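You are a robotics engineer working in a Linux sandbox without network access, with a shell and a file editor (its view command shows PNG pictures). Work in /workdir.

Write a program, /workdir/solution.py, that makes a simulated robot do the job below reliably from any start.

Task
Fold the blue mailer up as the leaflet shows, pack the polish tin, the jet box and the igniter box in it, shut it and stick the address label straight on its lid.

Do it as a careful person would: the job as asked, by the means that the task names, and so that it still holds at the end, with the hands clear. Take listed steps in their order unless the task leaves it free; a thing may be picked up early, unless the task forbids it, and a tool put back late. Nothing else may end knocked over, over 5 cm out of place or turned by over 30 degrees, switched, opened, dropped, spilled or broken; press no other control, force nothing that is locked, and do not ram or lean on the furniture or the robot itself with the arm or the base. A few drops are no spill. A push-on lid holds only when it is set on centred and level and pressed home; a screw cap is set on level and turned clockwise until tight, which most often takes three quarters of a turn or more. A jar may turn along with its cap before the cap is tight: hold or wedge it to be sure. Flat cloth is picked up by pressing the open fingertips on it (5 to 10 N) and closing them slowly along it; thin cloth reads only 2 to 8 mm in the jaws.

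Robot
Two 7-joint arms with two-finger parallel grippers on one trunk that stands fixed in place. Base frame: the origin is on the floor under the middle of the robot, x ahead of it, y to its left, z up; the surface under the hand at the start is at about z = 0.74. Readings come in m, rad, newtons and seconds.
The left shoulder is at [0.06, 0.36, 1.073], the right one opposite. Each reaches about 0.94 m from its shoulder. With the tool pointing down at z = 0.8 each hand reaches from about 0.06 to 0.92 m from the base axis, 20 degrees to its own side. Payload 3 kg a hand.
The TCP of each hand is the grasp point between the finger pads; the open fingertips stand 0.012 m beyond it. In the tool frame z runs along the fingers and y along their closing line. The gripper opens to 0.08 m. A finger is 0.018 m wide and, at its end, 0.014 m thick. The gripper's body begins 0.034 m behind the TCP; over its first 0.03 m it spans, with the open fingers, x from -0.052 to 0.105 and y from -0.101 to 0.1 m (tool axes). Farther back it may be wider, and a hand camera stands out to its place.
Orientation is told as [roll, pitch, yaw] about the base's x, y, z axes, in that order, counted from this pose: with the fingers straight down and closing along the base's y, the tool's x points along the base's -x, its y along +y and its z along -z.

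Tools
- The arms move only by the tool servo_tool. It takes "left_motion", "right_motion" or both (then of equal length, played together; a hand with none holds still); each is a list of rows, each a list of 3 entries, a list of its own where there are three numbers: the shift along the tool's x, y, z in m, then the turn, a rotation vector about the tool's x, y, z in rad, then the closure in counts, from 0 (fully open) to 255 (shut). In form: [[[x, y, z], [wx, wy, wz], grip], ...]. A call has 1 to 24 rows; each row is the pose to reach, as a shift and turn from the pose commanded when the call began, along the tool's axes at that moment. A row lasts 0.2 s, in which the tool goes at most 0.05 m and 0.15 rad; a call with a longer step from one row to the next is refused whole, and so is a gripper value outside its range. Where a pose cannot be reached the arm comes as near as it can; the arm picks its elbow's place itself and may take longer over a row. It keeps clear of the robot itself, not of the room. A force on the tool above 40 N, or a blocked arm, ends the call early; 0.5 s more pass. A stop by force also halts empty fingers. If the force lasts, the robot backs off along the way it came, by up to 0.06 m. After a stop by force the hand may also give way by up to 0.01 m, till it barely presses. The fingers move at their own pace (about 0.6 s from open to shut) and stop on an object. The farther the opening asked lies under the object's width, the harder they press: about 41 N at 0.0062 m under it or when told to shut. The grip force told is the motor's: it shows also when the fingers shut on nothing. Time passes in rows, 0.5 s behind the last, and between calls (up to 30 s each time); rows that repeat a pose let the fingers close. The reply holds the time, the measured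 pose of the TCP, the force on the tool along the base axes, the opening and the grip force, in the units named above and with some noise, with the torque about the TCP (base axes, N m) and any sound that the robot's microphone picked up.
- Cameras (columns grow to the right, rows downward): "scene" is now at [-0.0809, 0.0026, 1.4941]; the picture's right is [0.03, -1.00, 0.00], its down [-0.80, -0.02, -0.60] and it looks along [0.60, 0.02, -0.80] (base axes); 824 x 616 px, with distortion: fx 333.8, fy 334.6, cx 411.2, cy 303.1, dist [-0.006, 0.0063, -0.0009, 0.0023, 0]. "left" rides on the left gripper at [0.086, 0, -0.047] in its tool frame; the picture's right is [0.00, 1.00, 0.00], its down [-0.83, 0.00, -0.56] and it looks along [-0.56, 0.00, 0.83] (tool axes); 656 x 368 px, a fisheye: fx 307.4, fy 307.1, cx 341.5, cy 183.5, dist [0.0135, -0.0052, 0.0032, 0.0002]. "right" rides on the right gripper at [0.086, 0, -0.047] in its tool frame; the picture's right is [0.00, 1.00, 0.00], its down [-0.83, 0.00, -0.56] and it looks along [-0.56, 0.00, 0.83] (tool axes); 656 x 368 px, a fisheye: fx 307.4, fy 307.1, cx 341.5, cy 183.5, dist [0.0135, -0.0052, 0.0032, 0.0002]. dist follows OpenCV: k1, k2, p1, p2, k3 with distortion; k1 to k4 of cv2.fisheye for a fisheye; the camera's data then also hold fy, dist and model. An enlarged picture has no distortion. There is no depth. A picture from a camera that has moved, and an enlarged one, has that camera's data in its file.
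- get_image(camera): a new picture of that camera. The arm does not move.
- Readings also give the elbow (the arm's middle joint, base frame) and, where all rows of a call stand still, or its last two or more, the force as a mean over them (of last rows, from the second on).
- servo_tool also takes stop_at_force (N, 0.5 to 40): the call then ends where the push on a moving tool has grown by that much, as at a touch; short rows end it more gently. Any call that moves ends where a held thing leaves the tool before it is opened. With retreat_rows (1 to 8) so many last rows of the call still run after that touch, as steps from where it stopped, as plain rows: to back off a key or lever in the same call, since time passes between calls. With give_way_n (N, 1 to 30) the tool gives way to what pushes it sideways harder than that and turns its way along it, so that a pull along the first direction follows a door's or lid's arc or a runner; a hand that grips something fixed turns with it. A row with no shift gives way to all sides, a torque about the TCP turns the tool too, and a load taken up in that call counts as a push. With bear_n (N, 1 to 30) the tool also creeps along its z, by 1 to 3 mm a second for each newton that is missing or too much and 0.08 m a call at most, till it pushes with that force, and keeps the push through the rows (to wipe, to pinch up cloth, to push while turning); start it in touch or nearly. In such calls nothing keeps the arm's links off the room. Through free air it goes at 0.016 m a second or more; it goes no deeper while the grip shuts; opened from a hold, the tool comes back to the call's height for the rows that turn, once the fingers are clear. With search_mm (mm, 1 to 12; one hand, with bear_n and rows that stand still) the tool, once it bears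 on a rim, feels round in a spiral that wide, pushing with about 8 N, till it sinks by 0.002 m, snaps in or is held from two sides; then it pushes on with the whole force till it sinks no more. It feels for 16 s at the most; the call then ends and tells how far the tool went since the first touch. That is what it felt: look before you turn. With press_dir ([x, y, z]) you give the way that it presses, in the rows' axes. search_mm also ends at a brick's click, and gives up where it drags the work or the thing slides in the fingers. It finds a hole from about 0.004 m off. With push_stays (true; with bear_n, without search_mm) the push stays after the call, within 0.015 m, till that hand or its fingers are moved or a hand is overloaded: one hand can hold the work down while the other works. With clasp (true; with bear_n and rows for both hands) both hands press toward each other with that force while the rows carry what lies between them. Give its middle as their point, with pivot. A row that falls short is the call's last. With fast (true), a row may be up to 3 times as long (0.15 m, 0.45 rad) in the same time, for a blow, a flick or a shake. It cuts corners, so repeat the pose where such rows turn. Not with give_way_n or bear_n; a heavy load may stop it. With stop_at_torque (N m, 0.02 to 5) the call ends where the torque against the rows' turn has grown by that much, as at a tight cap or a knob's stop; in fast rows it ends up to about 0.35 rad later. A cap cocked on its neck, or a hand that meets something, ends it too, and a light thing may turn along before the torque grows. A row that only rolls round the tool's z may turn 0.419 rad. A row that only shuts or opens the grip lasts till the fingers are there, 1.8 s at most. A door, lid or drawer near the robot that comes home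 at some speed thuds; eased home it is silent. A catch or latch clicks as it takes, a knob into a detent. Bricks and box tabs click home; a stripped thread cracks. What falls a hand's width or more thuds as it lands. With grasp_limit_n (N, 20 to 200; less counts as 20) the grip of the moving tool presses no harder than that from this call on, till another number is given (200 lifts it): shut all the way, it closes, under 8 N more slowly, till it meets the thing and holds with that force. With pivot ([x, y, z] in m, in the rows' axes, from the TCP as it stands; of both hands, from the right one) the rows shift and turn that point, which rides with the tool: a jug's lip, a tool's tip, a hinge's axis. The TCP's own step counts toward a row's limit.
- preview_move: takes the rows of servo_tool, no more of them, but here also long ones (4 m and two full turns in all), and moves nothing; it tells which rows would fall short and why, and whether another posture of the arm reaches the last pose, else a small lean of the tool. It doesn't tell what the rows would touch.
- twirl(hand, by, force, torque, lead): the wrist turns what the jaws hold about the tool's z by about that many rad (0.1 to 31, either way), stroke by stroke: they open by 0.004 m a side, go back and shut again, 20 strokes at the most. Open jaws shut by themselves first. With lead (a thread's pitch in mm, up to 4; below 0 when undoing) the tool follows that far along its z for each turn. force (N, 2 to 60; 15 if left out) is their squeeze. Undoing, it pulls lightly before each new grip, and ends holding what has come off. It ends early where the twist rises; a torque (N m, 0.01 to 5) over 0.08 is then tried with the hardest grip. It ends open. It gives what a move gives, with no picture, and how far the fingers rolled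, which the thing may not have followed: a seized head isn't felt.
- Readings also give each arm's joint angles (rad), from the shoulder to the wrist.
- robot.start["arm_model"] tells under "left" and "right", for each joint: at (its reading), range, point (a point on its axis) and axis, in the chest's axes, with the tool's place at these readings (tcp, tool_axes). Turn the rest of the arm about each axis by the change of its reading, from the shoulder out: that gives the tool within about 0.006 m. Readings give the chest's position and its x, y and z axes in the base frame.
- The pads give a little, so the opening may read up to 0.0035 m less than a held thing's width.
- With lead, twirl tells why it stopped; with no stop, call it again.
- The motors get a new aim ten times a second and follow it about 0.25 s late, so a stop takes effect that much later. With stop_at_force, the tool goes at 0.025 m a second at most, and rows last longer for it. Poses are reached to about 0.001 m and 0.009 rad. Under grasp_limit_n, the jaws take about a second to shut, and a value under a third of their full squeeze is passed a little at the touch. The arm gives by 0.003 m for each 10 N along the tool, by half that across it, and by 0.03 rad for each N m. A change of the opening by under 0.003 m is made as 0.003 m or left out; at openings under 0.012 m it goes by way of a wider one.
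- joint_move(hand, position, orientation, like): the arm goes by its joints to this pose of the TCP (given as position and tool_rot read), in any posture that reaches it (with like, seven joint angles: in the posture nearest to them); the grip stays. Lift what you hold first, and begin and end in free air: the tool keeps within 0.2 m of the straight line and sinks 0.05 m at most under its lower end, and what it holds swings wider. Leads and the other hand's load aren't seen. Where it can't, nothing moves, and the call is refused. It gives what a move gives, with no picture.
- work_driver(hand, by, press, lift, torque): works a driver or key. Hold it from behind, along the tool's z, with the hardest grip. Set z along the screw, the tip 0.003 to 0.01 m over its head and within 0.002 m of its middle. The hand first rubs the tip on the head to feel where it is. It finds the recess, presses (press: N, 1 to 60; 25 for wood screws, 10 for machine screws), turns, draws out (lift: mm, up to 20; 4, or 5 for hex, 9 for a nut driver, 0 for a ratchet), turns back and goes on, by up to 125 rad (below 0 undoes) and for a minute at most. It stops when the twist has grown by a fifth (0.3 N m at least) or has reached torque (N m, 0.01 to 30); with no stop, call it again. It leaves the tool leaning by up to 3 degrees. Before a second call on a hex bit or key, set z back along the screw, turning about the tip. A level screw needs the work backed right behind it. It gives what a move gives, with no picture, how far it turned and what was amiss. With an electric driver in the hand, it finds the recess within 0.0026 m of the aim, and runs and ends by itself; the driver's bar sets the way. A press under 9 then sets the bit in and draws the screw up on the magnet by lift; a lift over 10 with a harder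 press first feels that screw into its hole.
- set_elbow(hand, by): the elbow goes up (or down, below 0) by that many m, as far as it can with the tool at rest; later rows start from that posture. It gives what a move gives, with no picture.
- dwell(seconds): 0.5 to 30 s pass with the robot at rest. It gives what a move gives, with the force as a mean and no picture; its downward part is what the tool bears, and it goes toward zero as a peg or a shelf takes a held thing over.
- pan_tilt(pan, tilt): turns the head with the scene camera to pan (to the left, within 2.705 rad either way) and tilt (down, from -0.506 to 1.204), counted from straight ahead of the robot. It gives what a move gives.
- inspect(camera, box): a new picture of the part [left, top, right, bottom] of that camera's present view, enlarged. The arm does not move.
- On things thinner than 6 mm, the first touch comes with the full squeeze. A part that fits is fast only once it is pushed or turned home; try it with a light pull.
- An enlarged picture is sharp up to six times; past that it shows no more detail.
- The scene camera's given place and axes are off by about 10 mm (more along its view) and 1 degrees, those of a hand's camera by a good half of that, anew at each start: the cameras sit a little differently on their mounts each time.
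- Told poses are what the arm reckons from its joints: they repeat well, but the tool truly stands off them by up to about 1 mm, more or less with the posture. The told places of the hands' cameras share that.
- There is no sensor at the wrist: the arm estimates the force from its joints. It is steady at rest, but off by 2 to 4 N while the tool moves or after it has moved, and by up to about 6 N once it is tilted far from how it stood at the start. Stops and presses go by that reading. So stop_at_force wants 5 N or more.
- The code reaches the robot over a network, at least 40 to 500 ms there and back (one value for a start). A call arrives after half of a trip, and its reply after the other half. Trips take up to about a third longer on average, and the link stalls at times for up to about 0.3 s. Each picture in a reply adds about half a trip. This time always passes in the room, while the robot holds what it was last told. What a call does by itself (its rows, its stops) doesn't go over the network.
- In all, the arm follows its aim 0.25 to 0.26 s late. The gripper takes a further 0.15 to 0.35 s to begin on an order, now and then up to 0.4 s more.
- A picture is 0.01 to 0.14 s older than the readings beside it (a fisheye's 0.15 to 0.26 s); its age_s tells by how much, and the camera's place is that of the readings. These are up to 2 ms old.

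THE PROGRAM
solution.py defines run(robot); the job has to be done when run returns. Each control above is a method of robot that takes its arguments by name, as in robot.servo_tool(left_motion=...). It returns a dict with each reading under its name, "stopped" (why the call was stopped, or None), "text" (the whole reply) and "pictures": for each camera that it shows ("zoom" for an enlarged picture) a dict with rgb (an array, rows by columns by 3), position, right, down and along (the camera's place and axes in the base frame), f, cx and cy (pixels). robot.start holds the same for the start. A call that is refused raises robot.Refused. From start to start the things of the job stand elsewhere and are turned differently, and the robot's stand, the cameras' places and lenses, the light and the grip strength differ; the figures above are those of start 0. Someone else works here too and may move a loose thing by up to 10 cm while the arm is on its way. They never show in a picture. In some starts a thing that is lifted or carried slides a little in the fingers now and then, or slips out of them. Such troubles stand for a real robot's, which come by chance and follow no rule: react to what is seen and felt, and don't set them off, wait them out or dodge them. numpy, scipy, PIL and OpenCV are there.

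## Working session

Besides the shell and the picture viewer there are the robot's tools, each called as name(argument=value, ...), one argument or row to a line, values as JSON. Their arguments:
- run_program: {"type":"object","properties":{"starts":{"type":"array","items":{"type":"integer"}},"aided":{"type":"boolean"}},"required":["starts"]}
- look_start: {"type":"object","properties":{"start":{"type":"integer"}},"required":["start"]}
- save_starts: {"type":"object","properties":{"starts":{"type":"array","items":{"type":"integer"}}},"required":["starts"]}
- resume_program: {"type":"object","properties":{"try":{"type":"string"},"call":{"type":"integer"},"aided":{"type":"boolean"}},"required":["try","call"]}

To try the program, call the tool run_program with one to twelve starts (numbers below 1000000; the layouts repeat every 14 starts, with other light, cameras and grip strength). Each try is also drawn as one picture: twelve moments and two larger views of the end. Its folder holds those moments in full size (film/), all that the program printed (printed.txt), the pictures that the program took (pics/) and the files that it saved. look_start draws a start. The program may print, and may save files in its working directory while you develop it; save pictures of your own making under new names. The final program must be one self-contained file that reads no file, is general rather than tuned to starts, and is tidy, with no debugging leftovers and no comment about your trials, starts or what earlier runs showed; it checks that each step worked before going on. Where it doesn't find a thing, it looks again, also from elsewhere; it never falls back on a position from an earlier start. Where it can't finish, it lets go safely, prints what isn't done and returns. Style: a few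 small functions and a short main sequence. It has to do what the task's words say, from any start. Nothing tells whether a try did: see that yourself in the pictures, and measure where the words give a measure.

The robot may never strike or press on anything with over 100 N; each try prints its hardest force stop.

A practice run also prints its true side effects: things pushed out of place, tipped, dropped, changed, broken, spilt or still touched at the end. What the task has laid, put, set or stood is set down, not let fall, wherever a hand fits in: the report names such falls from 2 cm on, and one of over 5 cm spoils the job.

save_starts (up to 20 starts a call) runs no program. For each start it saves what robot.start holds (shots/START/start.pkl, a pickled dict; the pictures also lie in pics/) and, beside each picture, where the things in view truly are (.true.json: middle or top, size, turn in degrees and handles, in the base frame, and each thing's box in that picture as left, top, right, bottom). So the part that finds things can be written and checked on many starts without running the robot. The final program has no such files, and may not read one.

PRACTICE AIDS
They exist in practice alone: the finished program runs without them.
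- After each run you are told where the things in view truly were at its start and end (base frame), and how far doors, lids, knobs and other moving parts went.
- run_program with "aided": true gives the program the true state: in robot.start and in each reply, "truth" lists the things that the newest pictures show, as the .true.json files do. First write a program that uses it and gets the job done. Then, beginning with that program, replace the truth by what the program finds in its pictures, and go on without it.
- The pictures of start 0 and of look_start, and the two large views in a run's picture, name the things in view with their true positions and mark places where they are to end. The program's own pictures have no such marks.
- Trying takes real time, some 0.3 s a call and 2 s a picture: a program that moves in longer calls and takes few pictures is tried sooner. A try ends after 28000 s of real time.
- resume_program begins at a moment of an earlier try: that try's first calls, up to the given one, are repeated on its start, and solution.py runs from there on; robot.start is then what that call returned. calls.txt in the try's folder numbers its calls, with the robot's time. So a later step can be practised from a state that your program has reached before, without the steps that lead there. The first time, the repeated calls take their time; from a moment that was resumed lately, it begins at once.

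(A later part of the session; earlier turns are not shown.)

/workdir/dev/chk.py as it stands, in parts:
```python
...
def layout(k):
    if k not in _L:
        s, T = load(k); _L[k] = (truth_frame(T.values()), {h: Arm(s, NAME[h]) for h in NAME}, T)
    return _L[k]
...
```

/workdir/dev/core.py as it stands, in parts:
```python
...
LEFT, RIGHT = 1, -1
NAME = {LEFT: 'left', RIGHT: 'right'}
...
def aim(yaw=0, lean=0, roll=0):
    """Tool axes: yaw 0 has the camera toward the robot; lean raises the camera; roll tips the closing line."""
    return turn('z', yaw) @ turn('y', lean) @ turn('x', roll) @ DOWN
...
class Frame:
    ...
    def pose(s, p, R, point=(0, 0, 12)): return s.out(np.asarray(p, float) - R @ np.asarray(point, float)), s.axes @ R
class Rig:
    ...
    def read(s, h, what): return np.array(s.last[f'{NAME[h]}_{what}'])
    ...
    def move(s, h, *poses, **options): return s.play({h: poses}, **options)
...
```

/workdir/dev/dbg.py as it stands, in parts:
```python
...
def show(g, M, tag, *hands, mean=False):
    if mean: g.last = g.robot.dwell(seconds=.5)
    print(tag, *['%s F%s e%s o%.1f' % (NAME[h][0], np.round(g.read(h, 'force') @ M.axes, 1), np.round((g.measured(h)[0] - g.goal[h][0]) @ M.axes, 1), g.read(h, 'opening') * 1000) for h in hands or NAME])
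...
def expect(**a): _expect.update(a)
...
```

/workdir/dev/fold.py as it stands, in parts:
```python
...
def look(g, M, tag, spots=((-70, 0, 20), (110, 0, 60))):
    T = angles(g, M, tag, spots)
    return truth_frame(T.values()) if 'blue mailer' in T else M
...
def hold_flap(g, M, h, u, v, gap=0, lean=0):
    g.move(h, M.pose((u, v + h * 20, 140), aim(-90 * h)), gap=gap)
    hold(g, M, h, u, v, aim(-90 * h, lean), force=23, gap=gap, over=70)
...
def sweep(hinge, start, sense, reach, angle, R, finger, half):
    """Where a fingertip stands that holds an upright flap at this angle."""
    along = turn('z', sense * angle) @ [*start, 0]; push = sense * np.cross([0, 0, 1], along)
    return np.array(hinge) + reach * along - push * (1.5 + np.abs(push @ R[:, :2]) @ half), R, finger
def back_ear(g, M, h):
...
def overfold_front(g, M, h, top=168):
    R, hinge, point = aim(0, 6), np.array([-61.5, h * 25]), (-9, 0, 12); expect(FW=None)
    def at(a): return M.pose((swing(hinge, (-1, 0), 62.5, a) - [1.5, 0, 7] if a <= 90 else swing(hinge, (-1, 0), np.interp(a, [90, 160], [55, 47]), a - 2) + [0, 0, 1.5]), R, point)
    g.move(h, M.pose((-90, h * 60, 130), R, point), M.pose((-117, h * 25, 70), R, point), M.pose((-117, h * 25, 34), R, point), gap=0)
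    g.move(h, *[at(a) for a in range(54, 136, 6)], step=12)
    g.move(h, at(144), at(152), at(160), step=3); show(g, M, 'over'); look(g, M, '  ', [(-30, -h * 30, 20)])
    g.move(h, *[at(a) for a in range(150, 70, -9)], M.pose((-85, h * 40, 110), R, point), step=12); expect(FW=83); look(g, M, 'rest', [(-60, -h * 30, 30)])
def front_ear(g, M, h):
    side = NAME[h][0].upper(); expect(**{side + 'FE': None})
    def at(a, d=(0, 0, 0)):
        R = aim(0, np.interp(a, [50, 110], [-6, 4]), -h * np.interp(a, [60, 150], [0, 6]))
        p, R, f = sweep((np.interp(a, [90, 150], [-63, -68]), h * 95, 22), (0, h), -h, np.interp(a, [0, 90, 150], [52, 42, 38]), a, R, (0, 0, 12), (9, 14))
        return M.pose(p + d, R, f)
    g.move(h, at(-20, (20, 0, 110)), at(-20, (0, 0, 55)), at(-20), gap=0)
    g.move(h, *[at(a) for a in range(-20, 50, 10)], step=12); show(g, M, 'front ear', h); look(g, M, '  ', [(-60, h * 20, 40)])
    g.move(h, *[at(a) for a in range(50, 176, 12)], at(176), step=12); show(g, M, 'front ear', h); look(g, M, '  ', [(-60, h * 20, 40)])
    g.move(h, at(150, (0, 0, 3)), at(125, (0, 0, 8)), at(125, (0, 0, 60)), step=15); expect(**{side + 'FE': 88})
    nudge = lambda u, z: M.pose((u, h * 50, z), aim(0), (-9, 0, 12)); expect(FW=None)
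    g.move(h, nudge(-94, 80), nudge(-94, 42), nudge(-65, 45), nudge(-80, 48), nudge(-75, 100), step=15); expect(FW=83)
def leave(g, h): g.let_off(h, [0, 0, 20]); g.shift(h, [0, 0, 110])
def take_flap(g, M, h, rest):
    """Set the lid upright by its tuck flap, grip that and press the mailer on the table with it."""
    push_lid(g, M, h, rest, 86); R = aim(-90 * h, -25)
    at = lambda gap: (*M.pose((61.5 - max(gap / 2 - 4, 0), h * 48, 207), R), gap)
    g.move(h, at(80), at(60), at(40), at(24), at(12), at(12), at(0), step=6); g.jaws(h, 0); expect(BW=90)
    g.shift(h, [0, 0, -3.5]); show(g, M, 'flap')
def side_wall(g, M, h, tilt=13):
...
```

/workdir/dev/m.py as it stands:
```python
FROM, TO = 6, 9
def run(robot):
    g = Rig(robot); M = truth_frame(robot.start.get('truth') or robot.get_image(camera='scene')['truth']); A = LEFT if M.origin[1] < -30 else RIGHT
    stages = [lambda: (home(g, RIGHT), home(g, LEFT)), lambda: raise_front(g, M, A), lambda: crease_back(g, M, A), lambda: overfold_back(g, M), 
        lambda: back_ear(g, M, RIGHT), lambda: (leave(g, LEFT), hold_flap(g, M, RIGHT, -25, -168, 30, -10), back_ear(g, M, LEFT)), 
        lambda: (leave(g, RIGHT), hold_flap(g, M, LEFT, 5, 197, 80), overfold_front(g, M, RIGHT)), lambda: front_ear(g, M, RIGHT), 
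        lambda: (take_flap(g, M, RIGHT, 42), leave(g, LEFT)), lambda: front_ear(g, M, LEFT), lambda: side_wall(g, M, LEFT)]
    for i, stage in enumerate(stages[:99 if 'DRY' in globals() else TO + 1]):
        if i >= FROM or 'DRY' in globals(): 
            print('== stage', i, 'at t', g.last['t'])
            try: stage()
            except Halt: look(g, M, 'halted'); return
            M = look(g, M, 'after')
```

```bash
cd /workdir; cat dev/geo.py; cat dev/dry.py; cat dev/chk.py
```

```text
"""Local geometry model: hand, arm, mailer; distances and drawing (mm, mailer frame)."""
import numpy as np, cv2, pickle, itertools
from scipy.spatial.transform import Rotation as Rot
from scipy.spatial import ConvexHull
def box(x, y, z): return np.array(list(itertools.product(x, y, z)), float)
def ring(r, z, n=12, c=(0, 0)): return np.array([[c[0] + r * np.cos(a), c[1] + r * np.sin(a), k] for a in np.arange(n) * 2 * np.pi / n for k in z])
def hand_parts(o):
    P = {}
    for s, n in ((1, '+'), (-1, '-')):
        y = lambda a, b: (s * (o / 2 + a), s * (o / 2 + b))
        P['pad' + n] = box((-9, 9), y(0, 14), (-8, 12))
        P['shank' + n] = np.vstack([box((-9, 9), y(8, 15), (-8,)), box((-10.5, 10.5), y(12, 26), (-26, -36))])
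    P['body'] = np.vstack([box((-18, 18), (-94, 94), (-34,)), box((-20, 20), (-101, 101), (-42,)), box((-30, 30), (-92, 92), (-88, -100)), box((-20, 20), (-100, 100), (-100,))])
    P['block'] = box((-53, -30), (-16, 16), (-50, -90))
    c, a, d = np.array([86, 0, -47.]), np.array([-.56, 0, .83]), np.array([-.83, 0, -.56])
    P['cam'] = np.array([c + i * a + j * d + [0, k, 0] for i in (-28, -2) for j in (-12, 12) for k in (-12, 12)])
    P['stalk'] = np.vstack([box((28,), (-6, 6), (-98, -86)), box((90,), (-6, 6), (-74, -62))])
    P['wrist'] = ring(45, (-112, -200))
    P['knob'] = box((-28, 24), (-88, -30), (-110, -160))
    P['plug'] = box((-12, 12), (40, 100), (-100, -135))
    return P
def pan(pts): return np.array(pts, float)
EAR = [(0, -28.5), (4, -29.5), (53, -29.5), (56, -26.5), (56, 15), (32, 27), (0, 28.5)]
def panels(A):
    """A: angles in degrees by name. Returns name -> (origin, axes, 2D polygon (t away from the hinge, w along it))."""
    g = lambda n: np.radians(A.get(n, 0)); out = {}
    def child(par, at, d, ang, name, poly):
        o, X = par; e = X @ np.array([d[0], d[1], 0.]); n = X[:, 2]; w = np.cross(n, e)
        Y = np.column_stack([e * np.cos(ang) + n * np.sin(ang), w, n * np.cos(ang) - e * np.sin(ang)])
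        f = (o + X @ np.array([at[0], at[1], 0.]), Y); out[name] = (*f, pan(poly)); return f
    rect = lambda t, w: [(0, -w), (t, -w), (t, w), (0, w)]
    base = (np.array([0, 0, 1.5]), np.eye(3)); out['base'] = (*base, pan([(-61.5, -98), (61.5, -98), (61.5, 98), (-61.5, 98)]))
    fw = child(base, (-61.5, 0), (-1, 0), g('FW'), 'FW', rect(62.5, 96.5)); bw = child(base, (61.5, 0), (1, 0), g('BW'), 'BW', rect(63, 96.5))
    lid = child(bw, (63, 0), (1, 0), g('lid'), 'lid', rect(119.6, 88.5))
    child(lid, (119.6, 0), (1, 0), g('TF'), 'TF', [(0, -83), (40, -83), (51, -76), (56, -62), (56, 62), (51, 76), (40, 83), (0, 83)])
    for s, n in ((1, 'L'), (-1, 'R')):
        child(fw, (32.2, -s * 95), (0, -s), g(n + 'FE'), n + 'FE', [(t, s * w) for t, w in EAR])
        child(bw, (32.2, s * 95), (0, s), g(n + 'BE'), n + 'BE', [(t, -s * w) for t, w in EAR])
        child(lid, (0, s * 87), (0, s), g(n + 'LW'), n + 'LW', [(t, -s * w) for t, w in [(0, 3), (10, 4), (20, 10), (37, 28), (53, 54), (53, 96), (0, 115)]])
        ow = child(base, (0, s * 98.3), (0, s), g(n + 'OW'), n + 'OW', rect(63.1, 63.5))
        wt = child(ow, (63.1, 0), (1, 0), g(n + 'WT'), n + 'WT', rect(6.8, 59.5))
        child(wt, (6.8, 0), (1, 0), g(n + 'IW'), n + 'IW', [(0, -59.5), (62, -57), (65, -45), (65, 45), (62, 57), (0, 59.5)])
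    return out
def solids(A): return {n: np.array([o + X @ [t, w, k] for t, w in P for k in (-1.5, 1.5)]) for n, (o, X, P) in panels(A).items()}
def place(parts, p, R): return {n: v @ R.T + p for n, v in parts.items()}
_dirs = np.random.default_rng(0).normal(size=(150, 3)); _dirs /= np.linalg.norm(_dirs, axis=1)[:, None]
def dist(a, b):
    """signed distance of two convex point sets"""
    ca, cb = a.mean(0), b.mean(0); D = (a[:, None] - b[None]).reshape(-1, 3)
    lo = (D @ _dirs.T).min(0).max()
    if lo > 25: return lo
    return ConvexHull(D, qhull_options='QJ').equations[:, 3].max()
def clear(H, S, limit=6, skip=()):
    r = []
    for n, a in H.items():
        if a[:, 2].min() < limit and not n.startswith('pad'): r.append((round(a[:, 2].min(), 1), n, 'table'))
        for m, b in S.items():
            if (n[:3], m) in skip: continue
            d = dist(a, b)
            if d < limit: r.append((round(d, 1), n, m))
    return sorted(r)
def draw(groups, view, size=420, span=520, centre=(0, 0, 90)):
    az, el = np.radians(view); f = np.array([np.cos(el) * np.cos(az), np.cos(el) * np.sin(az), -np.sin(el)]); r = np.array([np.sin(az), -np.cos(az), 0]); dn = np.cross(f, r)
    im = np.full((size, size, 3), 255, np.uint8); Z = np.full((size, size), 1e9); yy, xx = np.mgrid[:size, :size]
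    for G, col in groups:
        for v in G.values():
            q = (v - centre) @ np.column_stack([r, dn, f]) * size / span + [size / 2, size / 2, 0]; h = ConvexHull(q, qhull_options='QJ')
            for s, e in zip(h.simplices, h.equations):
                if e[2] > -1e-3: continue
                m = np.zeros((size, size), np.uint8); cv2.fillConvexPoly(m, np.round(q[s, :2]).astype(np.int32), 1); m = m > 0
                z = np.clip(-(e[0] * xx[m] + e[1] * yy[m] + e[3]) / e[2], q[s, 2].min(), q[s, 2].max()); k = z < Z[m]
                idx = (yy[m][k], xx[m][k]); Z[idx] = z[k]; im[idx] = np.array(col) * (.62 + .38 * (e[:3] @ [-.35, -.6, -.72]))
    return im
"""Kinematic dry run of solution.py on saved starts: python3 dev/dry.py [layouts] ; reports tight spots by source line."""
import sys, io, contextlib, inspect as insp
sys.path.insert(0, '/workdir/dev')
exec(open('/workdir/dev/chk.py').read())
from multiprocessing import Pool
KIDS = {'FW': ['LFE', 'RFE'], 'BW': ['LBE', 'RBE', 'lid'], 'lid': ['TF', 'LLW', 'RLW'], 'LOW': ['LWT'], 'LWT': ['LIW'], 'ROW': ['RWT'], 'RWT': ['RIW']}
def hidden(A):
    out = [n for n, a in A.items() if a is None]
    for n in out: out += KIDS.get(n, [])
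    return out
class Fake:
    Refused = RuntimeError
    def __init__(s, k, env):
        s.k, s.env = k, env; st, T = load(k); s.T = list(T.values()); s.start = dict(st, truth=s.T); s.M, s.arms, _ = layout(k)
        s.q = {h: s.arms[h].q0.copy() for h in NAME}; s.cmd = {h: Rig(s).goal[h] for h in NAME}; s.gap = {h: 80 for h in NAME}; s.bad = {}; s.done = dict(s.cmd); s.rows = 0; s.calls = 0; s.trace = []; s.props = {}
        for n in ('polish tin', 'jet box', 'igniter box', 'address label'):
            t = T[n]; c = s.M.into(np.array(t['centre']) * 1000); X = turn('z', t['yaw'] - s.M.yaw); a, b = np.array(t['size'][:2]) * 500
            s.props[n] = (geo.ring(27, (-8.5, 8.5)) if 'tin' in n else geo.box((-a, a), (-b, b), (-.3, .3) if 'label' in n else (-8.5, 8.5))) @ X.T + c
        s.props['feeder'] = geo.box((-60, 60), (-13, 105), (-75, 0)) @ X.T + c
    def reply(s):
        r = dict(s.start, text='head pan')
        for h, n in NAME.items():
            p, R = s.cmd[h]; r[n + '_position'] = list(p / 1000); r[n + '_tool_rot'] = list(Rot.from_matrix(R @ DOWN).as_euler('xyz')); r[n + '_opening'] = s.gap[h] / 1000; r[n + '_joint angles'] = list(s.q[h])
        r['pictures'] = dict(s.start['pictures'], zoom=s.start['pictures']['scene']); return r
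    def flag(s, kind, value, note=''):
        if (s.where, kind) not in s.bad or value < s.bad[s.where, kind][0]: s.bad[s.where, kind] = (value, note)
    def servo_tool(s, left_motion=None, right_motion=None, **o):
        F = [f for f in insp.stack(0) if f.filename == 'sol' and not isinstance(f.frame.f_locals.get('s', f.frame.f_locals.get('self')), s.env['Rig'])]
        s.where = '>'.join(f'{f.function}:{f.lineno}' for f in F[::-1][1:][-3:]) or f'run:{F[0].lineno}'
        N = s.env['_expect'].pop('frame', None)
        if N:
            s.props = {n: N.into(s.M.out(v)) for n, v in s.props.items()}; s.M = N
            s.T[:] = [dict(t, centre=list(N.origin / 1000), yaw=N.yaw - 90) if t['name'] == 'blue mailer' else t for t in s.T]
        rows = {h: m for h, m in ((LEFT, left_motion), (RIGHT, right_motion)) if m}; base = dict(s.cmd); n = len(next(iter(rows.values()))); s.calls += 1; s.rows += n
        for i in range(n):
            moved = False
            for h, m in rows.items():
                p0, R0 = base[h]; s.cmd[h] = p, R = p0 + R0 @ m[i][0] * 1000, R0 @ Rot.from_rotvec(m[i][1]).as_matrix(); s.gap[h] = 80 * (1 - m[i][2] / 255)
                if np.linalg.norm(p - s.done[h][0]) + 300 * np.linalg.norm(R - s.done[h][1]) > (14 if i < n - 1 else 1):
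                    s.q[h], e, mg = s.arms[h].ik(p / 1000, R, s.q[h], 12); s.done[h] = p, R; moved = True
                    if e > 1e-3: s.flag(NAME[h][0] + ' UNREACH', -round(e * 1000), f'j{mg.argmin() + 1}')
                    elif mg.min() < .25: s.flag(NAME[h][0] + ' joint', round(mg.min(), 2), f'j{mg.argmin() + 1}')
            if not moved: continue
            C = {h: caps(s.arms[h], s.q[h]) for h in NAME}
            d = min((round(seg(*a[:2], *b[:2]) - a[2] - b[2]), n1 + '/' + n2) for n1, a in C[LEFT].items() for n2, b in C[RIGHT].items())
            if d[0] < 22: s.flag('arms', d[0], d[1] + (' %s %s' % (s.q[LEFT].round(1), s.q[RIGHT].round(1)) + str([s.M.into(s.cmd[h][0]).round() for h in NAME]) + str([s.M.into(np.array(C[h]['w'][:2])).round().tolist() for h in NAME]) if VERB else ''))
            H = {h: geo.place(geo.hand_parts(s.gap[h]), s.M.into(s.cmd[h][0]), s.M.axes.T @ s.cmd[h][1]) for h in NAME}
            if d[0] < 70:
                for dd, a, b in geo.clear(H[LEFT], H[RIGHT], 8):
                    if b != 'table': s.flag('hands', round(dd), a + '/' + b)
            A = s.env['_expect']; S = {n: v for n, v in geo.solids({k: v or 0 for k, v in A.items()}).items() if n not in hidden(A)}
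            S.update({n: v for n, v in s.props.items() if n not in hidden(A)})
            for h in rows:
                if s.cmd[h][0][2] < 1150:
                    for dd, a, b in geo.clear({n: v for n, v in H[h].items() if n[:3] != 'pad'}, S, 3): s.flag(f'{NAME[h][0]} {a}/{b}', round(dd))
        if s.k == SHOW[0]: s.trace.append((s.where, {h: geo.place(geo.hand_parts(s.gap[h]), s.M.into(s.cmd[h][0]), s.M.axes.T @ s.cmd[h][1]) for h in NAME}, {k: v or 0 for k, v in s.env['_expect'].items()}))
        return s.reply()
    def __getattr__(s, name): return lambda **o: s.reply()
SHOW = [0]; import os; VERB = os.environ.get('V')
def one(k):
    env = {'DRY': True}; exec(compile(open('/workdir/solution.py').read(), 'sol', 'exec'), env); f = Fake(k, env)
    with contextlib.redirect_stdout(io.StringIO()): env['run'](f)
    return f.bad, f.calls, f.rows
if __name__ == '__main__':
    ks = [int(a) for a in sys.argv[1:]] or [0, 1, 4, 8, 10, 11, 13]
    with Pool(2) as P: res = P.map(one, ks)
    agg = {}
    for k, (bad, c, r) in zip(ks, res):
        for key, (v, note) in bad.items(): agg.setdefault(key, []).append((v, k, note))
    for (where, kind), L in agg.items():
        L.sort(); print(where, kind, L[0][0], L[0][2], 'in', ','.join(str(k) for _, k, _ in L))
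    print('calls, rows', res[0][1:])
"""Local checks: reach, arm-arm clearance, hand vs card."""
import sys; sys.path.insert(0, '/workdir/dev')
from ik import *
import geo
exec(open('/workdir/dev/core.py').read()); exec(open('/workdir/dev/dbg.py').read())
def seg(a, b, c, d):
    s = np.linspace(0, 1, 14)[:, None]; P, Q = a + (b - a) * s, c + (d - c) * s
    return np.linalg.norm(P[:, None] - Q[None], axis=2).min()
def caps(arm, q):
    x, R, P, A = arm.fk(q); x = x * 1000; P = P * 1000; z, y = R[:, 2], R[:, 1]
    A[4] *= np.sign(A[4] @ (P[5] - P[3])); A[5] *= np.sign(arm.A[5] @ np.cross([0, 0, 1], arm.P[6] - arm.P[5])) * -np.sign(arm.P[0][1])
    return {'hand': (x - 68 * z - 72 * y, x - 68 * z + 72 * y, 33), 'l7': (x - 130 * z, x - 240 * z, 47), 'l6': (x - 207 * z, P[5], 48), 'w': (P[5] - 20 * A[5], P[5] + 65 * A[5], 48),
            'fore': (P[5] + 55 * A[5], P[5] - 190 * A[4] + 40 * A[5], 40), 'fore2': (P[5] - 200 * A[4], P[3], 62)}
_L = {}
def layout(k):
    if k not in _L:
        s, T = load(k); _L[k] = (truth_frame(T.values()), {h: Arm(s, NAME[h]) for h in NAME}, T)
    return _L[k]
def seed(arm, h, p, R):
    q = arm.q0.copy(); d = p[:2] - arm.P[0][:2]; az = np.arctan2(d[1], d[0]); yaw = np.degrees(np.arctan2(-R[1, 0], -R[0, 0]))
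    mid = arm.lim[6].mean(); j7 = (-h * (az - np.radians(yaw)) - mid + np.pi) % (2 * np.pi) - np.pi + mid
    return np.array([-h * az, .2, 0, 2.0, 0, 1.0, np.clip(j7, *arm.lim[6])])
def check(tag, poses, angles=None, gaps={}, layouts=(0, 4, 8, 10, 13, 1), limit=5, skip=()):
    """poses: hand -> (tip uvh, R, point)"""
    worst = (9, None); near = (999,); bad = []
    for k in layouts:
        M, arms, _ = layout(k); C = {}
        for h, w in poses.items():
            p, R = M.pose(*w); q, e, m = arms[h].ik(p / 1000, R, seed(arms[h], h, p / 1000, R)); C[h] = caps(arms[h], q)
            if e > 5e-4: bad.append(f'{NAME[h][0]}{k}')
            elif m.min() < worst[0]: worst = (round(m.min(), 2), f'{NAME[h][0]}{k}j{m.argmin() + 1}')
        if len(C) == 2: near = min(near, min((round(seg(*a[:2], *b[:2]) - a[2] - b[2]), k, n, m) for n, a in C[LEFT].items() for m, b in C[RIGHT].items()))
    F = Frame([0, 0, 0], 0); H = {h: geo.place(geo.hand_parts(gaps.get(h, 0)), *F.pose(*w)) for h, w in poses.items()}; hits = []
    if angles is not None:
        S = geo.solids(angles)
        for h in H: hits += [(NAME[h][0], float(d), a, b) for d, a, b in geo.clear(H[h], S, limit, skip) if not (a[:3] == 'pad' and abs(d) < .3)]
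    if len(H) == 2: hits += [('lr', float(d), a, b) for d, a, b in geo.clear(H[LEFT], H[RIGHT], limit) if b != 'table']
    print(tag, 'UNREACH ' + ','.join(bad) if bad else '', 'margin %s %s' % worst, near if len(near) > 1 else '', ' '.join('%s:%s/%s=%.0f' % (h, a, b, d) for h, d, a, b in hits))
    return H
def picture(scenes, views=((0, 35), (90, 5), (0, 89.9)), size=330):
    rows = [np.hstack([geo.draw([(geo.solids(A), (90, 140, 220))] + [(G, (235, 235, 225) if h == LEFT else (240, 200, 170)) for h, G in H.items()], v, size) for v in views]) for H, A in scenes]
    cv2.imwrite('/workdir/a.png', np.vstack(rows)[..., ::-1])
_C = {}
def solve(k, h, w):
    key = (k, h, tuple(np.round(w[0], 1)), w[1].round(3).tobytes(), tuple(w[2]) if len(w) > 2 else None)
    if key not in _C:
        M, arms, _ = layout(k); p, R = M.pose(*w); q, e, m = arms[h].ik(p / 1000, R, seed(arms[h], h, p / 1000, R), 30)
        _C[key] = (caps(arms[h], q), m.min() if e < 5e-4 else -1, m.argmin() + 1, q)
    return _C[key]
def score(poses, layouts):
    mm, dd = 9, 999
    for k in layouts:
        S = {h: solve(k, h, w) for h, w in poses.items()}; mm = min(mm, *[s[1] for s in S.values()])
        if len(S) == 2: dd = min(dd, min(seg(*a[:2], *b[:2]) - a[2] - b[2] for a in S[LEFT][0].values() for b in S[RIGHT][0].values()))
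    return round(mm, 2), round(dd)
```

```bash
cd /workdir; ls runs | tail -5; ls runs/058_start0; cat mont; cat mk; cat pr; ./pr 058 | tail -40; cat runs/058_start0/calls.txt | tail -30; ls runs/058_start0/film runs/058_start0/pics | head -60
```

```text
054_start0
055_start0
056_start0
057_start0
058_start0
calls.txt
film
film.png
pics
printed.txt
solution.py
#!/usr/bin/env python3
"""mont RUNDIR|last [pattern] [cols] [width] [first] [count] -> a.png"""
import sys,glob,os
from PIL import Image,ImageDraw
a=sys.argv[1:]+[None]*6
d=sorted(glob.glob('runs/*'))[-1] if a[0] in(None,'last') else (glob.glob(f'runs/{a[0]}*') or [a[0]])[0]
fs=sorted(glob.glob(f"{d}/{a[1] or 'pics/*zoom.png'}"))
cols=int(a[2] or 3); w=int(a[3] or 600)
if a[4] and ',' in a[4]: fs=[fs[int(i)] for i in a[4].split(',') if i]
else: fs=fs[int(a[4] or 0):][:int(a[5] or 99)]
ims=[Image.open(f).convert('RGB') for f in fs]; ims=[i.resize((w,int(i.height*w/i.width)),Image.LANCZOS) for i in ims]
h=max(i.height for i in ims); W=Image.new('RGB',(cols*w,-(-len(ims)//cols)*h))
for k,(i,f) in enumerate(zip(ims,fs)):
    i=i.point(lambda v:int(255*(v/255)**.75)); ImageDraw.Draw(i).text((3,3),os.path.basename(f),fill='yellow'); W.paste(i,(k%cols*w,k//cols*h))
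W.save('a.png'); print(d,len(fs),W.size)
#!/bin/bash
cat dev/core.py dev/dbg.py "$@" > solution.py; python3 -m py_compile solution.py
#!/bin/bash
d=$(ls -d runs/* | tail -1); [ -n "$1" ] && d=$(ls -d runs/$1*); cat $d/printed.txt | cut -c1-260
== stage 6 at t 114.8
hold l F[-5.8  2.9 22.4] e[0. 0. 0.] o80.0
over l F[-3.5  1.9 22.9] e[ 1.2 -0.3  0.2] o80.0 r F[-13.9  -2.6  24.3] e[-2.9  0.9  8.9] o0.0
   [ 5. -1.  1.] y1 t0 BW=45.6 FW=145.1 LBE=89.5 LFE=-15.6 RBE=91.7 RFE=-15.6 RWT=-0.7
rest (left lid wing at 45.8) [ 5. -1.  2.] y1 t0 FW=77.0 LBE=89.5 LFE=-4.5 LIW=0.6 LLW=0.7 RBE=91.7 RFE=-4.5
after (left lid wing at 45.8) [ 5. -1.  2.] y1 t0 FW=77.0 LBE=89.5 LFE=-4.5 LIW=0.6 LLW=0.7 RBE=91.7 RFE=-4.5
== stage 7 at t 138.6
front ear r F[-3.7 -2.2  0.7] e[-0.8 -0.5  0.3] o0.0
   [0. 0. 3.] y0 t1 FW=97.8 LBE=89.5 LFE=-4.5 LIW=0.6 LOW=0.7 RBE=91.7 RFE=31.8 RIW=1.2 ROW=-2.7 RWT=0.9
STOPPED stopped in row 4 (left hand): the force on the tool passed its limit at 40 N (the readings
halted [24.  7.  2.] y7 t0 FW=84.3 LBE=89.4 LFE=-4.5 RBE=91.6 RFE=17.8 RIW=0.9 RWT=0.6
53 98.0 s servo_tool
54 99.2 s servo_tool
55 101.4 s servo_tool
56 103.5 s servo_tool
57 109.7 s servo_tool
58 110.4 s servo_tool
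59 110.5 s inspect
60 112.7 s servo_tool
61 114.8 s servo_tool
62 115.6 s servo_tool
63 116.8 s servo_tool
64 120.5 s servo_tool
65 122.0 s servo_tool
66 123.1 s servo_tool
67 125.3 s servo_tool
68 128.9 s servo_tool
69 132.4 s servo_tool
70 135.0 s servo_tool
71 135.0 s get_image
72 135.2 s inspect
73 138.6 s servo_tool
74 138.6 s inspect
75 138.7 s inspect
76 138.8 s inspect
77 140.8 s servo_tool
78 142.8 s servo_tool
79 142.9 s inspect
80 144.1 s servo_tool
81 144.2 s inspect
82 144.3 s inspect
runs/058_start0/film:
00_113s.png
01_113s.png
02_120s.png
03_120s.png
04_129s.png
05_129s.png
06_135s.png
07_135s.png
08_143s.png
09_143s.png
10_144s.png
11_144s.png

runs/058_start0/pics:
095_scene.json
095_scene.png
096_zoom.json
096_zoom.png
098_zoom.json
098_zoom.png
099_zoom.json
099_zoom.png
100_zoom.json
100_zoom.png
104_zoom.json
104_zoom.png
106_zoom.json
106_zoom.png
107_zoom.json
107_zoom.png
```

View /workdir/start0/pics/000_scene.png

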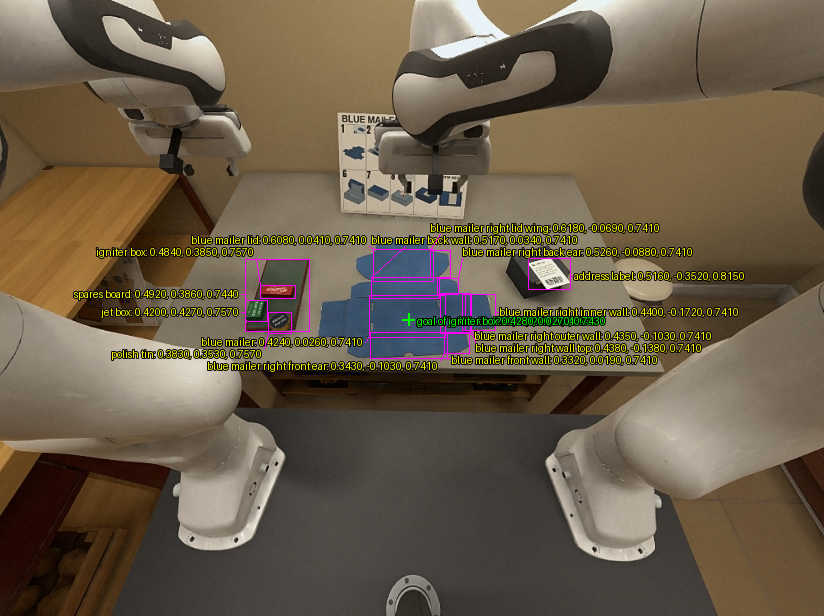

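```bash
cd /workdir; ./mont 058 'film/*.png' 2 700 6,7,9,11
```

```text
runs/058_start0 4 (1400, 874)
```

View /workdir/a.png

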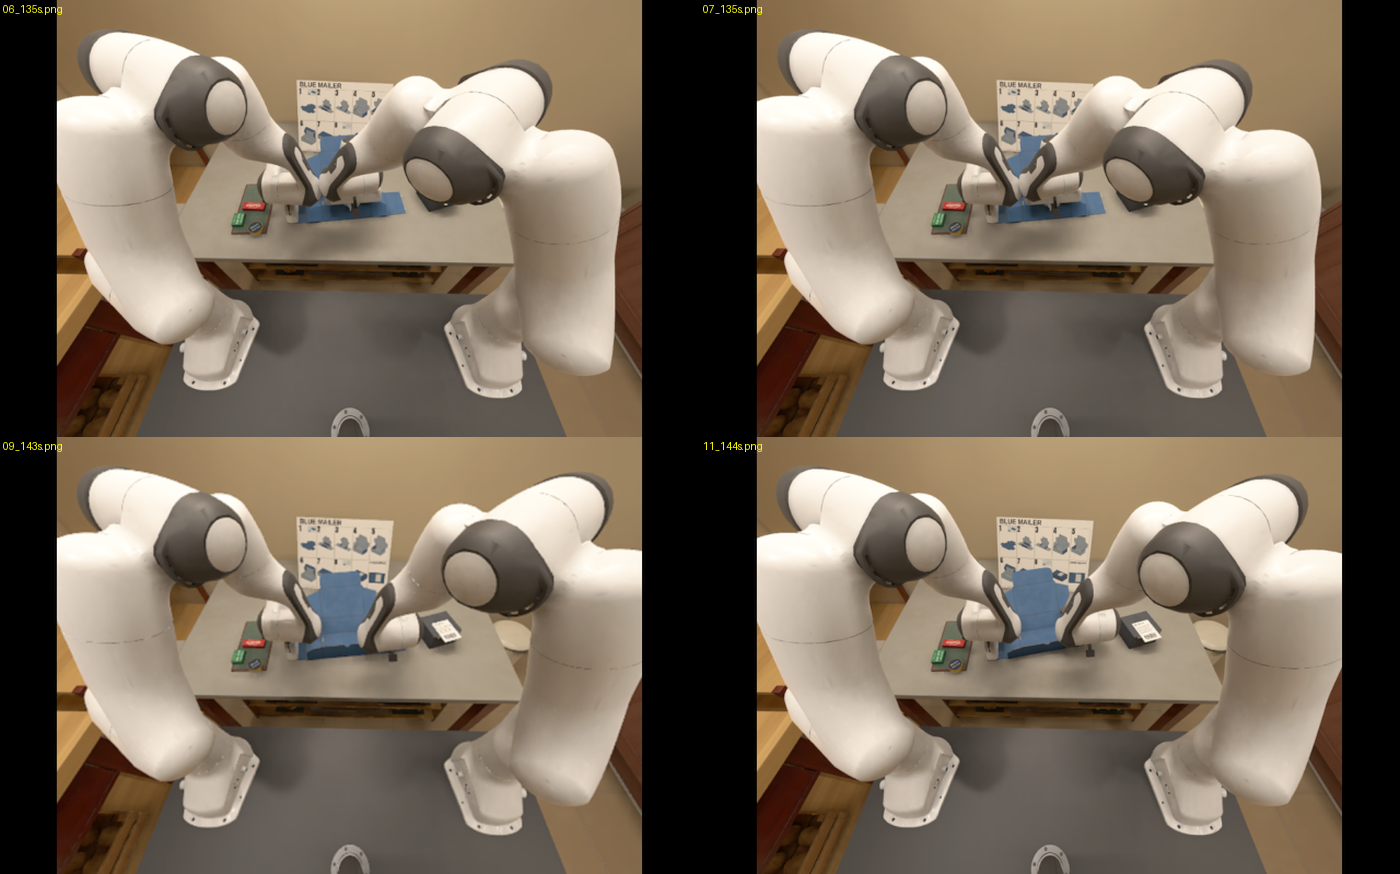

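```bash
cd /workdir; python3 - <<'E'
s=open('dev/fold.py').read()
a=s.index('def front_ear'); b=s.index('def leave')
s=s[:a]+'''def front_ear(g, M, h):
    """Sweep the ear in with one finger, then squeeze it against the front wall."""
    side = NAME[h][0].upper(); expect(**{side + 'FE': None, 'FW': 86})
    def at(a, d=(0, 0, 0), gap=50):
        R = aim(-h * np.clip(a, 20, 90), np.interp(a, [70, 130], [-24, -12]))
        p, R, f = sweep((-63.5, h * 95, np.interp(a, [60, 110], [13, 26])), (0, h), -h, np.interp(a, [0, 90, 140], [46, 44, 40]), a, R, (0, h * (gap / 2 + 7), 12), (9, 7))
        return (*M.pose(p + d, R, f), gap)
    def squeeze(gap, z=26): return (*M.pose((-63 + gap / 2, h * 60, z), aim(-h * 90, -12)), gap)
    g.move(h, at(-10, (0, h * 10, 120)), at(-10, (-22, h * 5, 50)), at(-10, (-14, 0, 0)))
    g.move(h, *[at(a) for a in range(-10, 50, 10)], step=12); show(g, M, 'front ear', h); look(g, M, '  ', [(-60, h * 20, 40)])
    g.move(h, *[at(a) for a in range(50, 141, 10)], step=12); show(g, M, 'front ear', h); look(g, M, '  ', [(-60, h * 20, 40)])
    g.move(h, *[squeeze(gap) for gap in (36, 30, 24, 18, 13, 13, 13)], step=6); show(g, M, 'front ear', h); look(g, M, '  ', [(-60, h * 20, 40)])
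    g.move(h, *[squeeze(gap, z) for gap, z in ((20, 26), (28, 28), (36, 32), (44, 40), (44, 80))], step=10); expect(**{side + 'FE': 88, 'FW': 83})
'''+s[b:]
open('dev/fold.py','w').write(s)
E
sed -i 's/^FROM, TO = .*/FROM, TO = 7, 9/' dev/m.py; ./mk dev/fold.py dev/m.py; python3 dev/dry.py 0 8 13 4 | grep -v "side_wall\|raise_front\|crease_back\|back_ear\|overfold_back"
```

```text
<lambda>:262>front_ear:223 r joint 0.0 j7 in 0,13,4,8
<lambda>:262>front_ear:223 r UNREACH -78 j6 in 8,13,0
<lambda>:263>front_ear:223 l joint 0.0 j6 in 13,0,4
<lambda>:263>front_ear:223 l UNREACH -41 j7 in 0,13
<lambda>:263>front_ear:227 l body/LLW 0  in 0,4,8,13
<lambda>:263>front_ear:227 l body/lid 0  in 0,4,8,13
<lambda>:263>front_ear:227 l plug/LLW 1  in 0,4,8,13
<lambda>:263>front_ear:227 l plug/TF 1  in 0,4,8,13
<lambda>:263>front_ear:227 l plug/lid 1  in 0,4,8,13
<lambda>:263>front_ear:227 l body/TF 1  in 0,4,8,13
<lambda>:262>front_ear:224 r UNREACH -62 j6 in 8
<lambda>:262>front_ear:225 r joint 0.03 j6 in 8,4
<lambda>:263>front_ear:224 l joint 0.24 j6 in 8
<lambda>:263>front_ear:225 l joint 0.23 j6 in 8
<lambda>:262>front_ear:224 r joint 0.18 j6 in 4,13
<lambda>:263>front_ear:224 l UNREACH -47 j6 in 13
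<lambda>:263>front_ear:225 l UNREACH -56 j6 in 13
<lambda>:263>front_ear:226 l UNREACH -54 j6 in 13
<lambda>:263>front_ear:227 l UNREACH -83 j6 in 13
<lambda>:262>overfold_front:211 arms 21 w/hand in 4
<lambda>:262>overfold_front:214 arms 9 w/hand in 4
calls, rows (94, 725)
```

```bash
cd /workdir; cat dev/ik.py; python3 - <<'E'
exec(open('dev/chk.py').read())
M,arms,_=layout(0); print(arms[LEFT].lim.round(2).tolist()); print(arms[RIGHT].lim.round(2).tolist())
E
```

```text
import numpy as np, pickle, json, glob
from scipy.spatial.transform import Rotation as Rot
def load(k):
    s = pickle.load(open(f'/workdir/shots/{k}/start.pkl', 'rb'))
    T = {t['name']: t for t in json.load(open(glob.glob(f'/workdir/shots/{k}/**/*scene*.true.json', recursive=True)[0]))['things']}
    return s, T
def rod(a, t):
    K = np.array([[0, -a[2], a[1]], [a[2], 0, -a[0]], [-a[1], a[0], 0]]); return np.eye(3) + np.sin(t) * K + (1 - np.cos(t)) * K @ K
class Arm:
    def __init__(s, start, h):
        m = start['arm_model'][h]; c = np.array(start['chest position'])
        s.q0 = np.array(m['at']); s.lim = np.array(m['range']); s.P = np.array(m['point']) + c; s.A = np.array(m['axis']); s.A /= np.linalg.norm(s.A, axis=1)[:, None]
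        s.tcp = np.array(m['tcp']) + c; s.R = Rot.from_matrix(np.array(m['tool_axes']).T).as_matrix()
    def fk(s, q):
        R = np.eye(3); t = np.zeros(3); P = []; A = []
        for i in range(7):
            P.append(R @ s.P[i] + t); A.append(R @ s.A[i]); Ri = rod(s.A[i], q[i] - s.q0[i]); t = R @ (s.P[i] - Ri @ s.P[i]) + t; R = R @ Ri
        return R @ s.tcp + t, R @ s.R, np.array(P), np.array(A)
    def ik(s, p, R, q, n=60):
        q = q.copy(); mid = s.lim.mean(1); half = np.diff(s.lim)[:, 0] / 2
        for it in range(n):
            x, Q, P, A = s.fk(q); e = np.r_[p - x, .3 * Rot.from_matrix(R @ Q.T).as_rotvec()]
            if np.linalg.norm(e) < 1e-4 and it > 3: break
            J = np.vstack([np.cross(A, x - P).T, .3 * A.T]); Ji = J.T @ np.linalg.inv(J @ J.T + 1e-4 * np.eye(6))
            g = -.15 * ((q - mid) / half) ** 5; g[2] -= .02 * q[2]
            d = Ji @ e + (np.eye(7) - np.linalg.pinv(J) @ J) @ g; q = np.clip(q + d * min(1, .25 / (abs(d).max() + 1e-9)), s.lim[:, 0], s.lim[:, 1])
        return q, np.linalg.norm(e), (half - abs(q - mid))
[[-2.86, 2.86], [-1.73, 1.73], [-2.86, 2.86], [0.1, 3.04], [-2.86, 2.86], [-0.58, 3.12], [-3.65, 2.08]]
[[-2.86, 2.86], [-1.73, 1.73], [-2.86, 2.86], [0.1, 3.04], [-2.86, 2.86], [-0.58, 3.12], [-3.65, 2.08]]
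```

```bash
cd /workdir; python3 - <<'E'
s=open('dev/fold.py').read()
a=s.index('def front_ear'); b=s.index('def leave')
s=s[:a]+'''def front_ear(g, M, h):
    """Start the ear with the near finger, sweep it in with the far one, then squeeze it against the front wall."""
    side = NAME[h][0].upper(); expect(**{side + 'FE': None, 'FW': 86})
    def at(a, finger, d=(0, 0, 0)):
        R = aim(-h * 90, np.interp(a, [90, 130], [-20, -12]))
        p, R, f = sweep((-63.5, h * 95, np.interp(a, [60, 110], [12, 26])), (0, h), -h, np.interp(a, [0, 90, 140], [46, 44, 40]), a, R, (0, finger * h * 32, 12), (9, 7))
        return (*M.pose(p + d, R, f), 50)
    def squeeze(gap, z=26): return (*M.pose((-63 + gap / 2, h * 60, z), aim(-h * 90, -12)), gap)
    g.move(h, at(-10, -1, (-10, h * 20, 110)), at(-10, -1, (-12, h * 5, 50)), at(-10, -1, (-12, 0, 0)))
    g.move(h, *[at(a, -1) for a in range(-10, 41, 10)], step=12); show(g, M, 'front ear', h); look(g, M, '  ', [(-60, h * 20, 40)])
    g.move(h, *[at(a, -1) for a in range(50, 81, 10)], at(60, -1, (0, h * 36, 0)), at(25, 1, (0, h * 20, 0)), step=15); look(g, M, '  ', [(-60, h * 20, 40)])
    g.move(h, *[at(a, 1) for a in range(30, 141, 10)], step=12); show(g, M, 'front ear', h); look(g, M, '  ', [(-60, h * 20, 40)])
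    g.move(h, *[squeeze(gap) for gap in (36, 30, 24, 18, 13, 13, 13)], step=6); show(g, M, 'front ear', h); look(g, M, '  ', [(-60, h * 20, 40)])
    g.move(h, *[squeeze(gap, z) for gap, z in ((20, 26), (28, 28), (36, 32), (44, 40), (44, 80))], step=10); expect(**{side + 'FE': 88, 'FW': 83})
'''+s[b:]
open('dev/fold.py','w').write(s)
E
./mk dev/fold.py dev/m.py; python3 dev/dry.py 0 8 13 4 | grep -v "side_wall\|raise_front\|crease_back\|back_ear\|overfold_back"
```

```text
<lambda>:264>front_ear:225 l body/LLW -20  in 0,4,8,13
<lambda>:264>front_ear:225 l plug/LLW 1  in 0,4,8,13
<lambda>:264>front_ear:228 l body/LLW 0  in 0,4,8,13
<lambda>:264>front_ear:228 l body/lid 0  in 0,4,8,13
<lambda>:264>front_ear:228 l plug/LLW 1  in 0,4,8,13
<lambda>:264>front_ear:228 l plug/TF 1  in 0,4,8,13
<lambda>:264>front_ear:228 l plug/lid 1  in 0,4,8,13
<lambda>:264>front_ear:228 l body/TF 1  in 0,4,8,13
<lambda>:263>front_ear:223 r joint 0.19 j4 in 8
<lambda>:263>overfold_front:211 arms 21 w/hand in 4
<lambda>:263>overfold_front:214 arms 9 w/hand in 4
<lambda>:263>front_ear:223 arms 21 w/hand in 4
calls, rows (96, 743)
```

```bash
cd /workdir; python3 - <<'E'
s=open('dev/m.py').read()
a=s.index("        lambda: back_ear(g, M, RIGHT)"); b=s.index("    for i, stage")
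s=s[:a]+'''        lambda: back_ear(g, M, RIGHT), lambda: (leave(g, LEFT), hold_flap(g, M, RIGHT, -14, -170, 70, -8), back_ear(g, M, LEFT)), 
        lambda: overfold_front(g, M, LEFT), lambda: front_ear(g, M, LEFT), lambda: (leave(g, RIGHT), hold_flap(g, M, LEFT, 5, 197, 80), front_ear(g, M, RIGHT)),
        lambda: (take_flap(g, M, RIGHT, 42), leave(g, LEFT)), lambda: side_wall(g, M, LEFT)]
'''+s[b:]
open('dev/m.py','w').write(s)
E
./mk dev/fold.py dev/m.py; python3 dev/dry.py 0 3 8 12 13 4 6 | grep -v "raise_front\|crease_back\|overfold_back"; awk '$2>80 && $2<116' runs/056_start0/calls.txt | tr '\n' ';'; ./pr 056 | grep ==
```

```text
<lambda>:262>back_ear:204 r body/RLW 0  in 0,3,4,6,8,12,13
<lambda>:262>back_ear:205 r block/lid -4  in 0,3,4,6,8,12,13
<lambda>:262>back_ear:205 r shank-/BW 3  in 0,3,4,6,8,12,13
<lambda>:262>back_ear:205 arms 3 w/w in 3,6,0,13,8
<lambda>:262>back_ear:206 arms 10 w/w in 3,6,13,0
<lambda>:263>overfold_front:211 arms 10 hand/w in 3,8,0,6,13
<lambda>:263>overfold_front:213 arms 9 w/w in 13,6,3,0,12
<lambda>:263>overfold_front:214 arms -1 hand/w in 3,8,6,0,13
<lambda>:263>front_ear:223 arms 10 hand/w in 3,8,0,6,13
<lambda>:262>back_ear:204 r cam/address label -4  in 3
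<lambda>:262>back_ear:204 r stalk/address label 3  in 3
<lambda>:263>overfold_front:212 arms 18 l7/w in 8,13,6
<lambda>:263>front_ear:223 r joint 0.24 j4 in 8
<lambda>:263>front_ear:223 l joint 0.25 j4 in 12
<lambda>:263>front_ear:225 r cam/feeder -3  in 12
calls, rows (96, 727)
42 80.9 s servo_tool;43 87.0 s servo_tool;44 87.8 s servo_tool;45 87.8 s inspect;46 90.0 s servo_tool;47 91.4 s servo_tool;48 91.5 s inspect;49 91.6 s inspect;50 92.4 s servo_tool;51 93.5 s servo_tool;52 96.5 s servo_tool;53 98.0 s servo_tool;54 99.2 s servo_tool;55 101.4 s servo_tool;56 103.5 s servo_tool;57 109.7 s servo_tool;58 110.4 s servo_tool;59 110.5 s inspect;60 112.7 s servo_tool;61 114.8 s servo_tool;62 114.9 s inspect;63 115.0 s inspect;== stage 3 at t 54.1
== stage 4 at t 77.8
== stage 5 at t 91.4
== stage 6 at t 114.8
== stage 7 at t 142.4
== stage 8 at t 156.0
```

```bash
cd /workdir; sed -i 's/^FROM, TO = .*/FROM, TO = 5, 9/' dev/m.py; ./mk dev/fold.py dev/m.py
```

```text
(no output)
```

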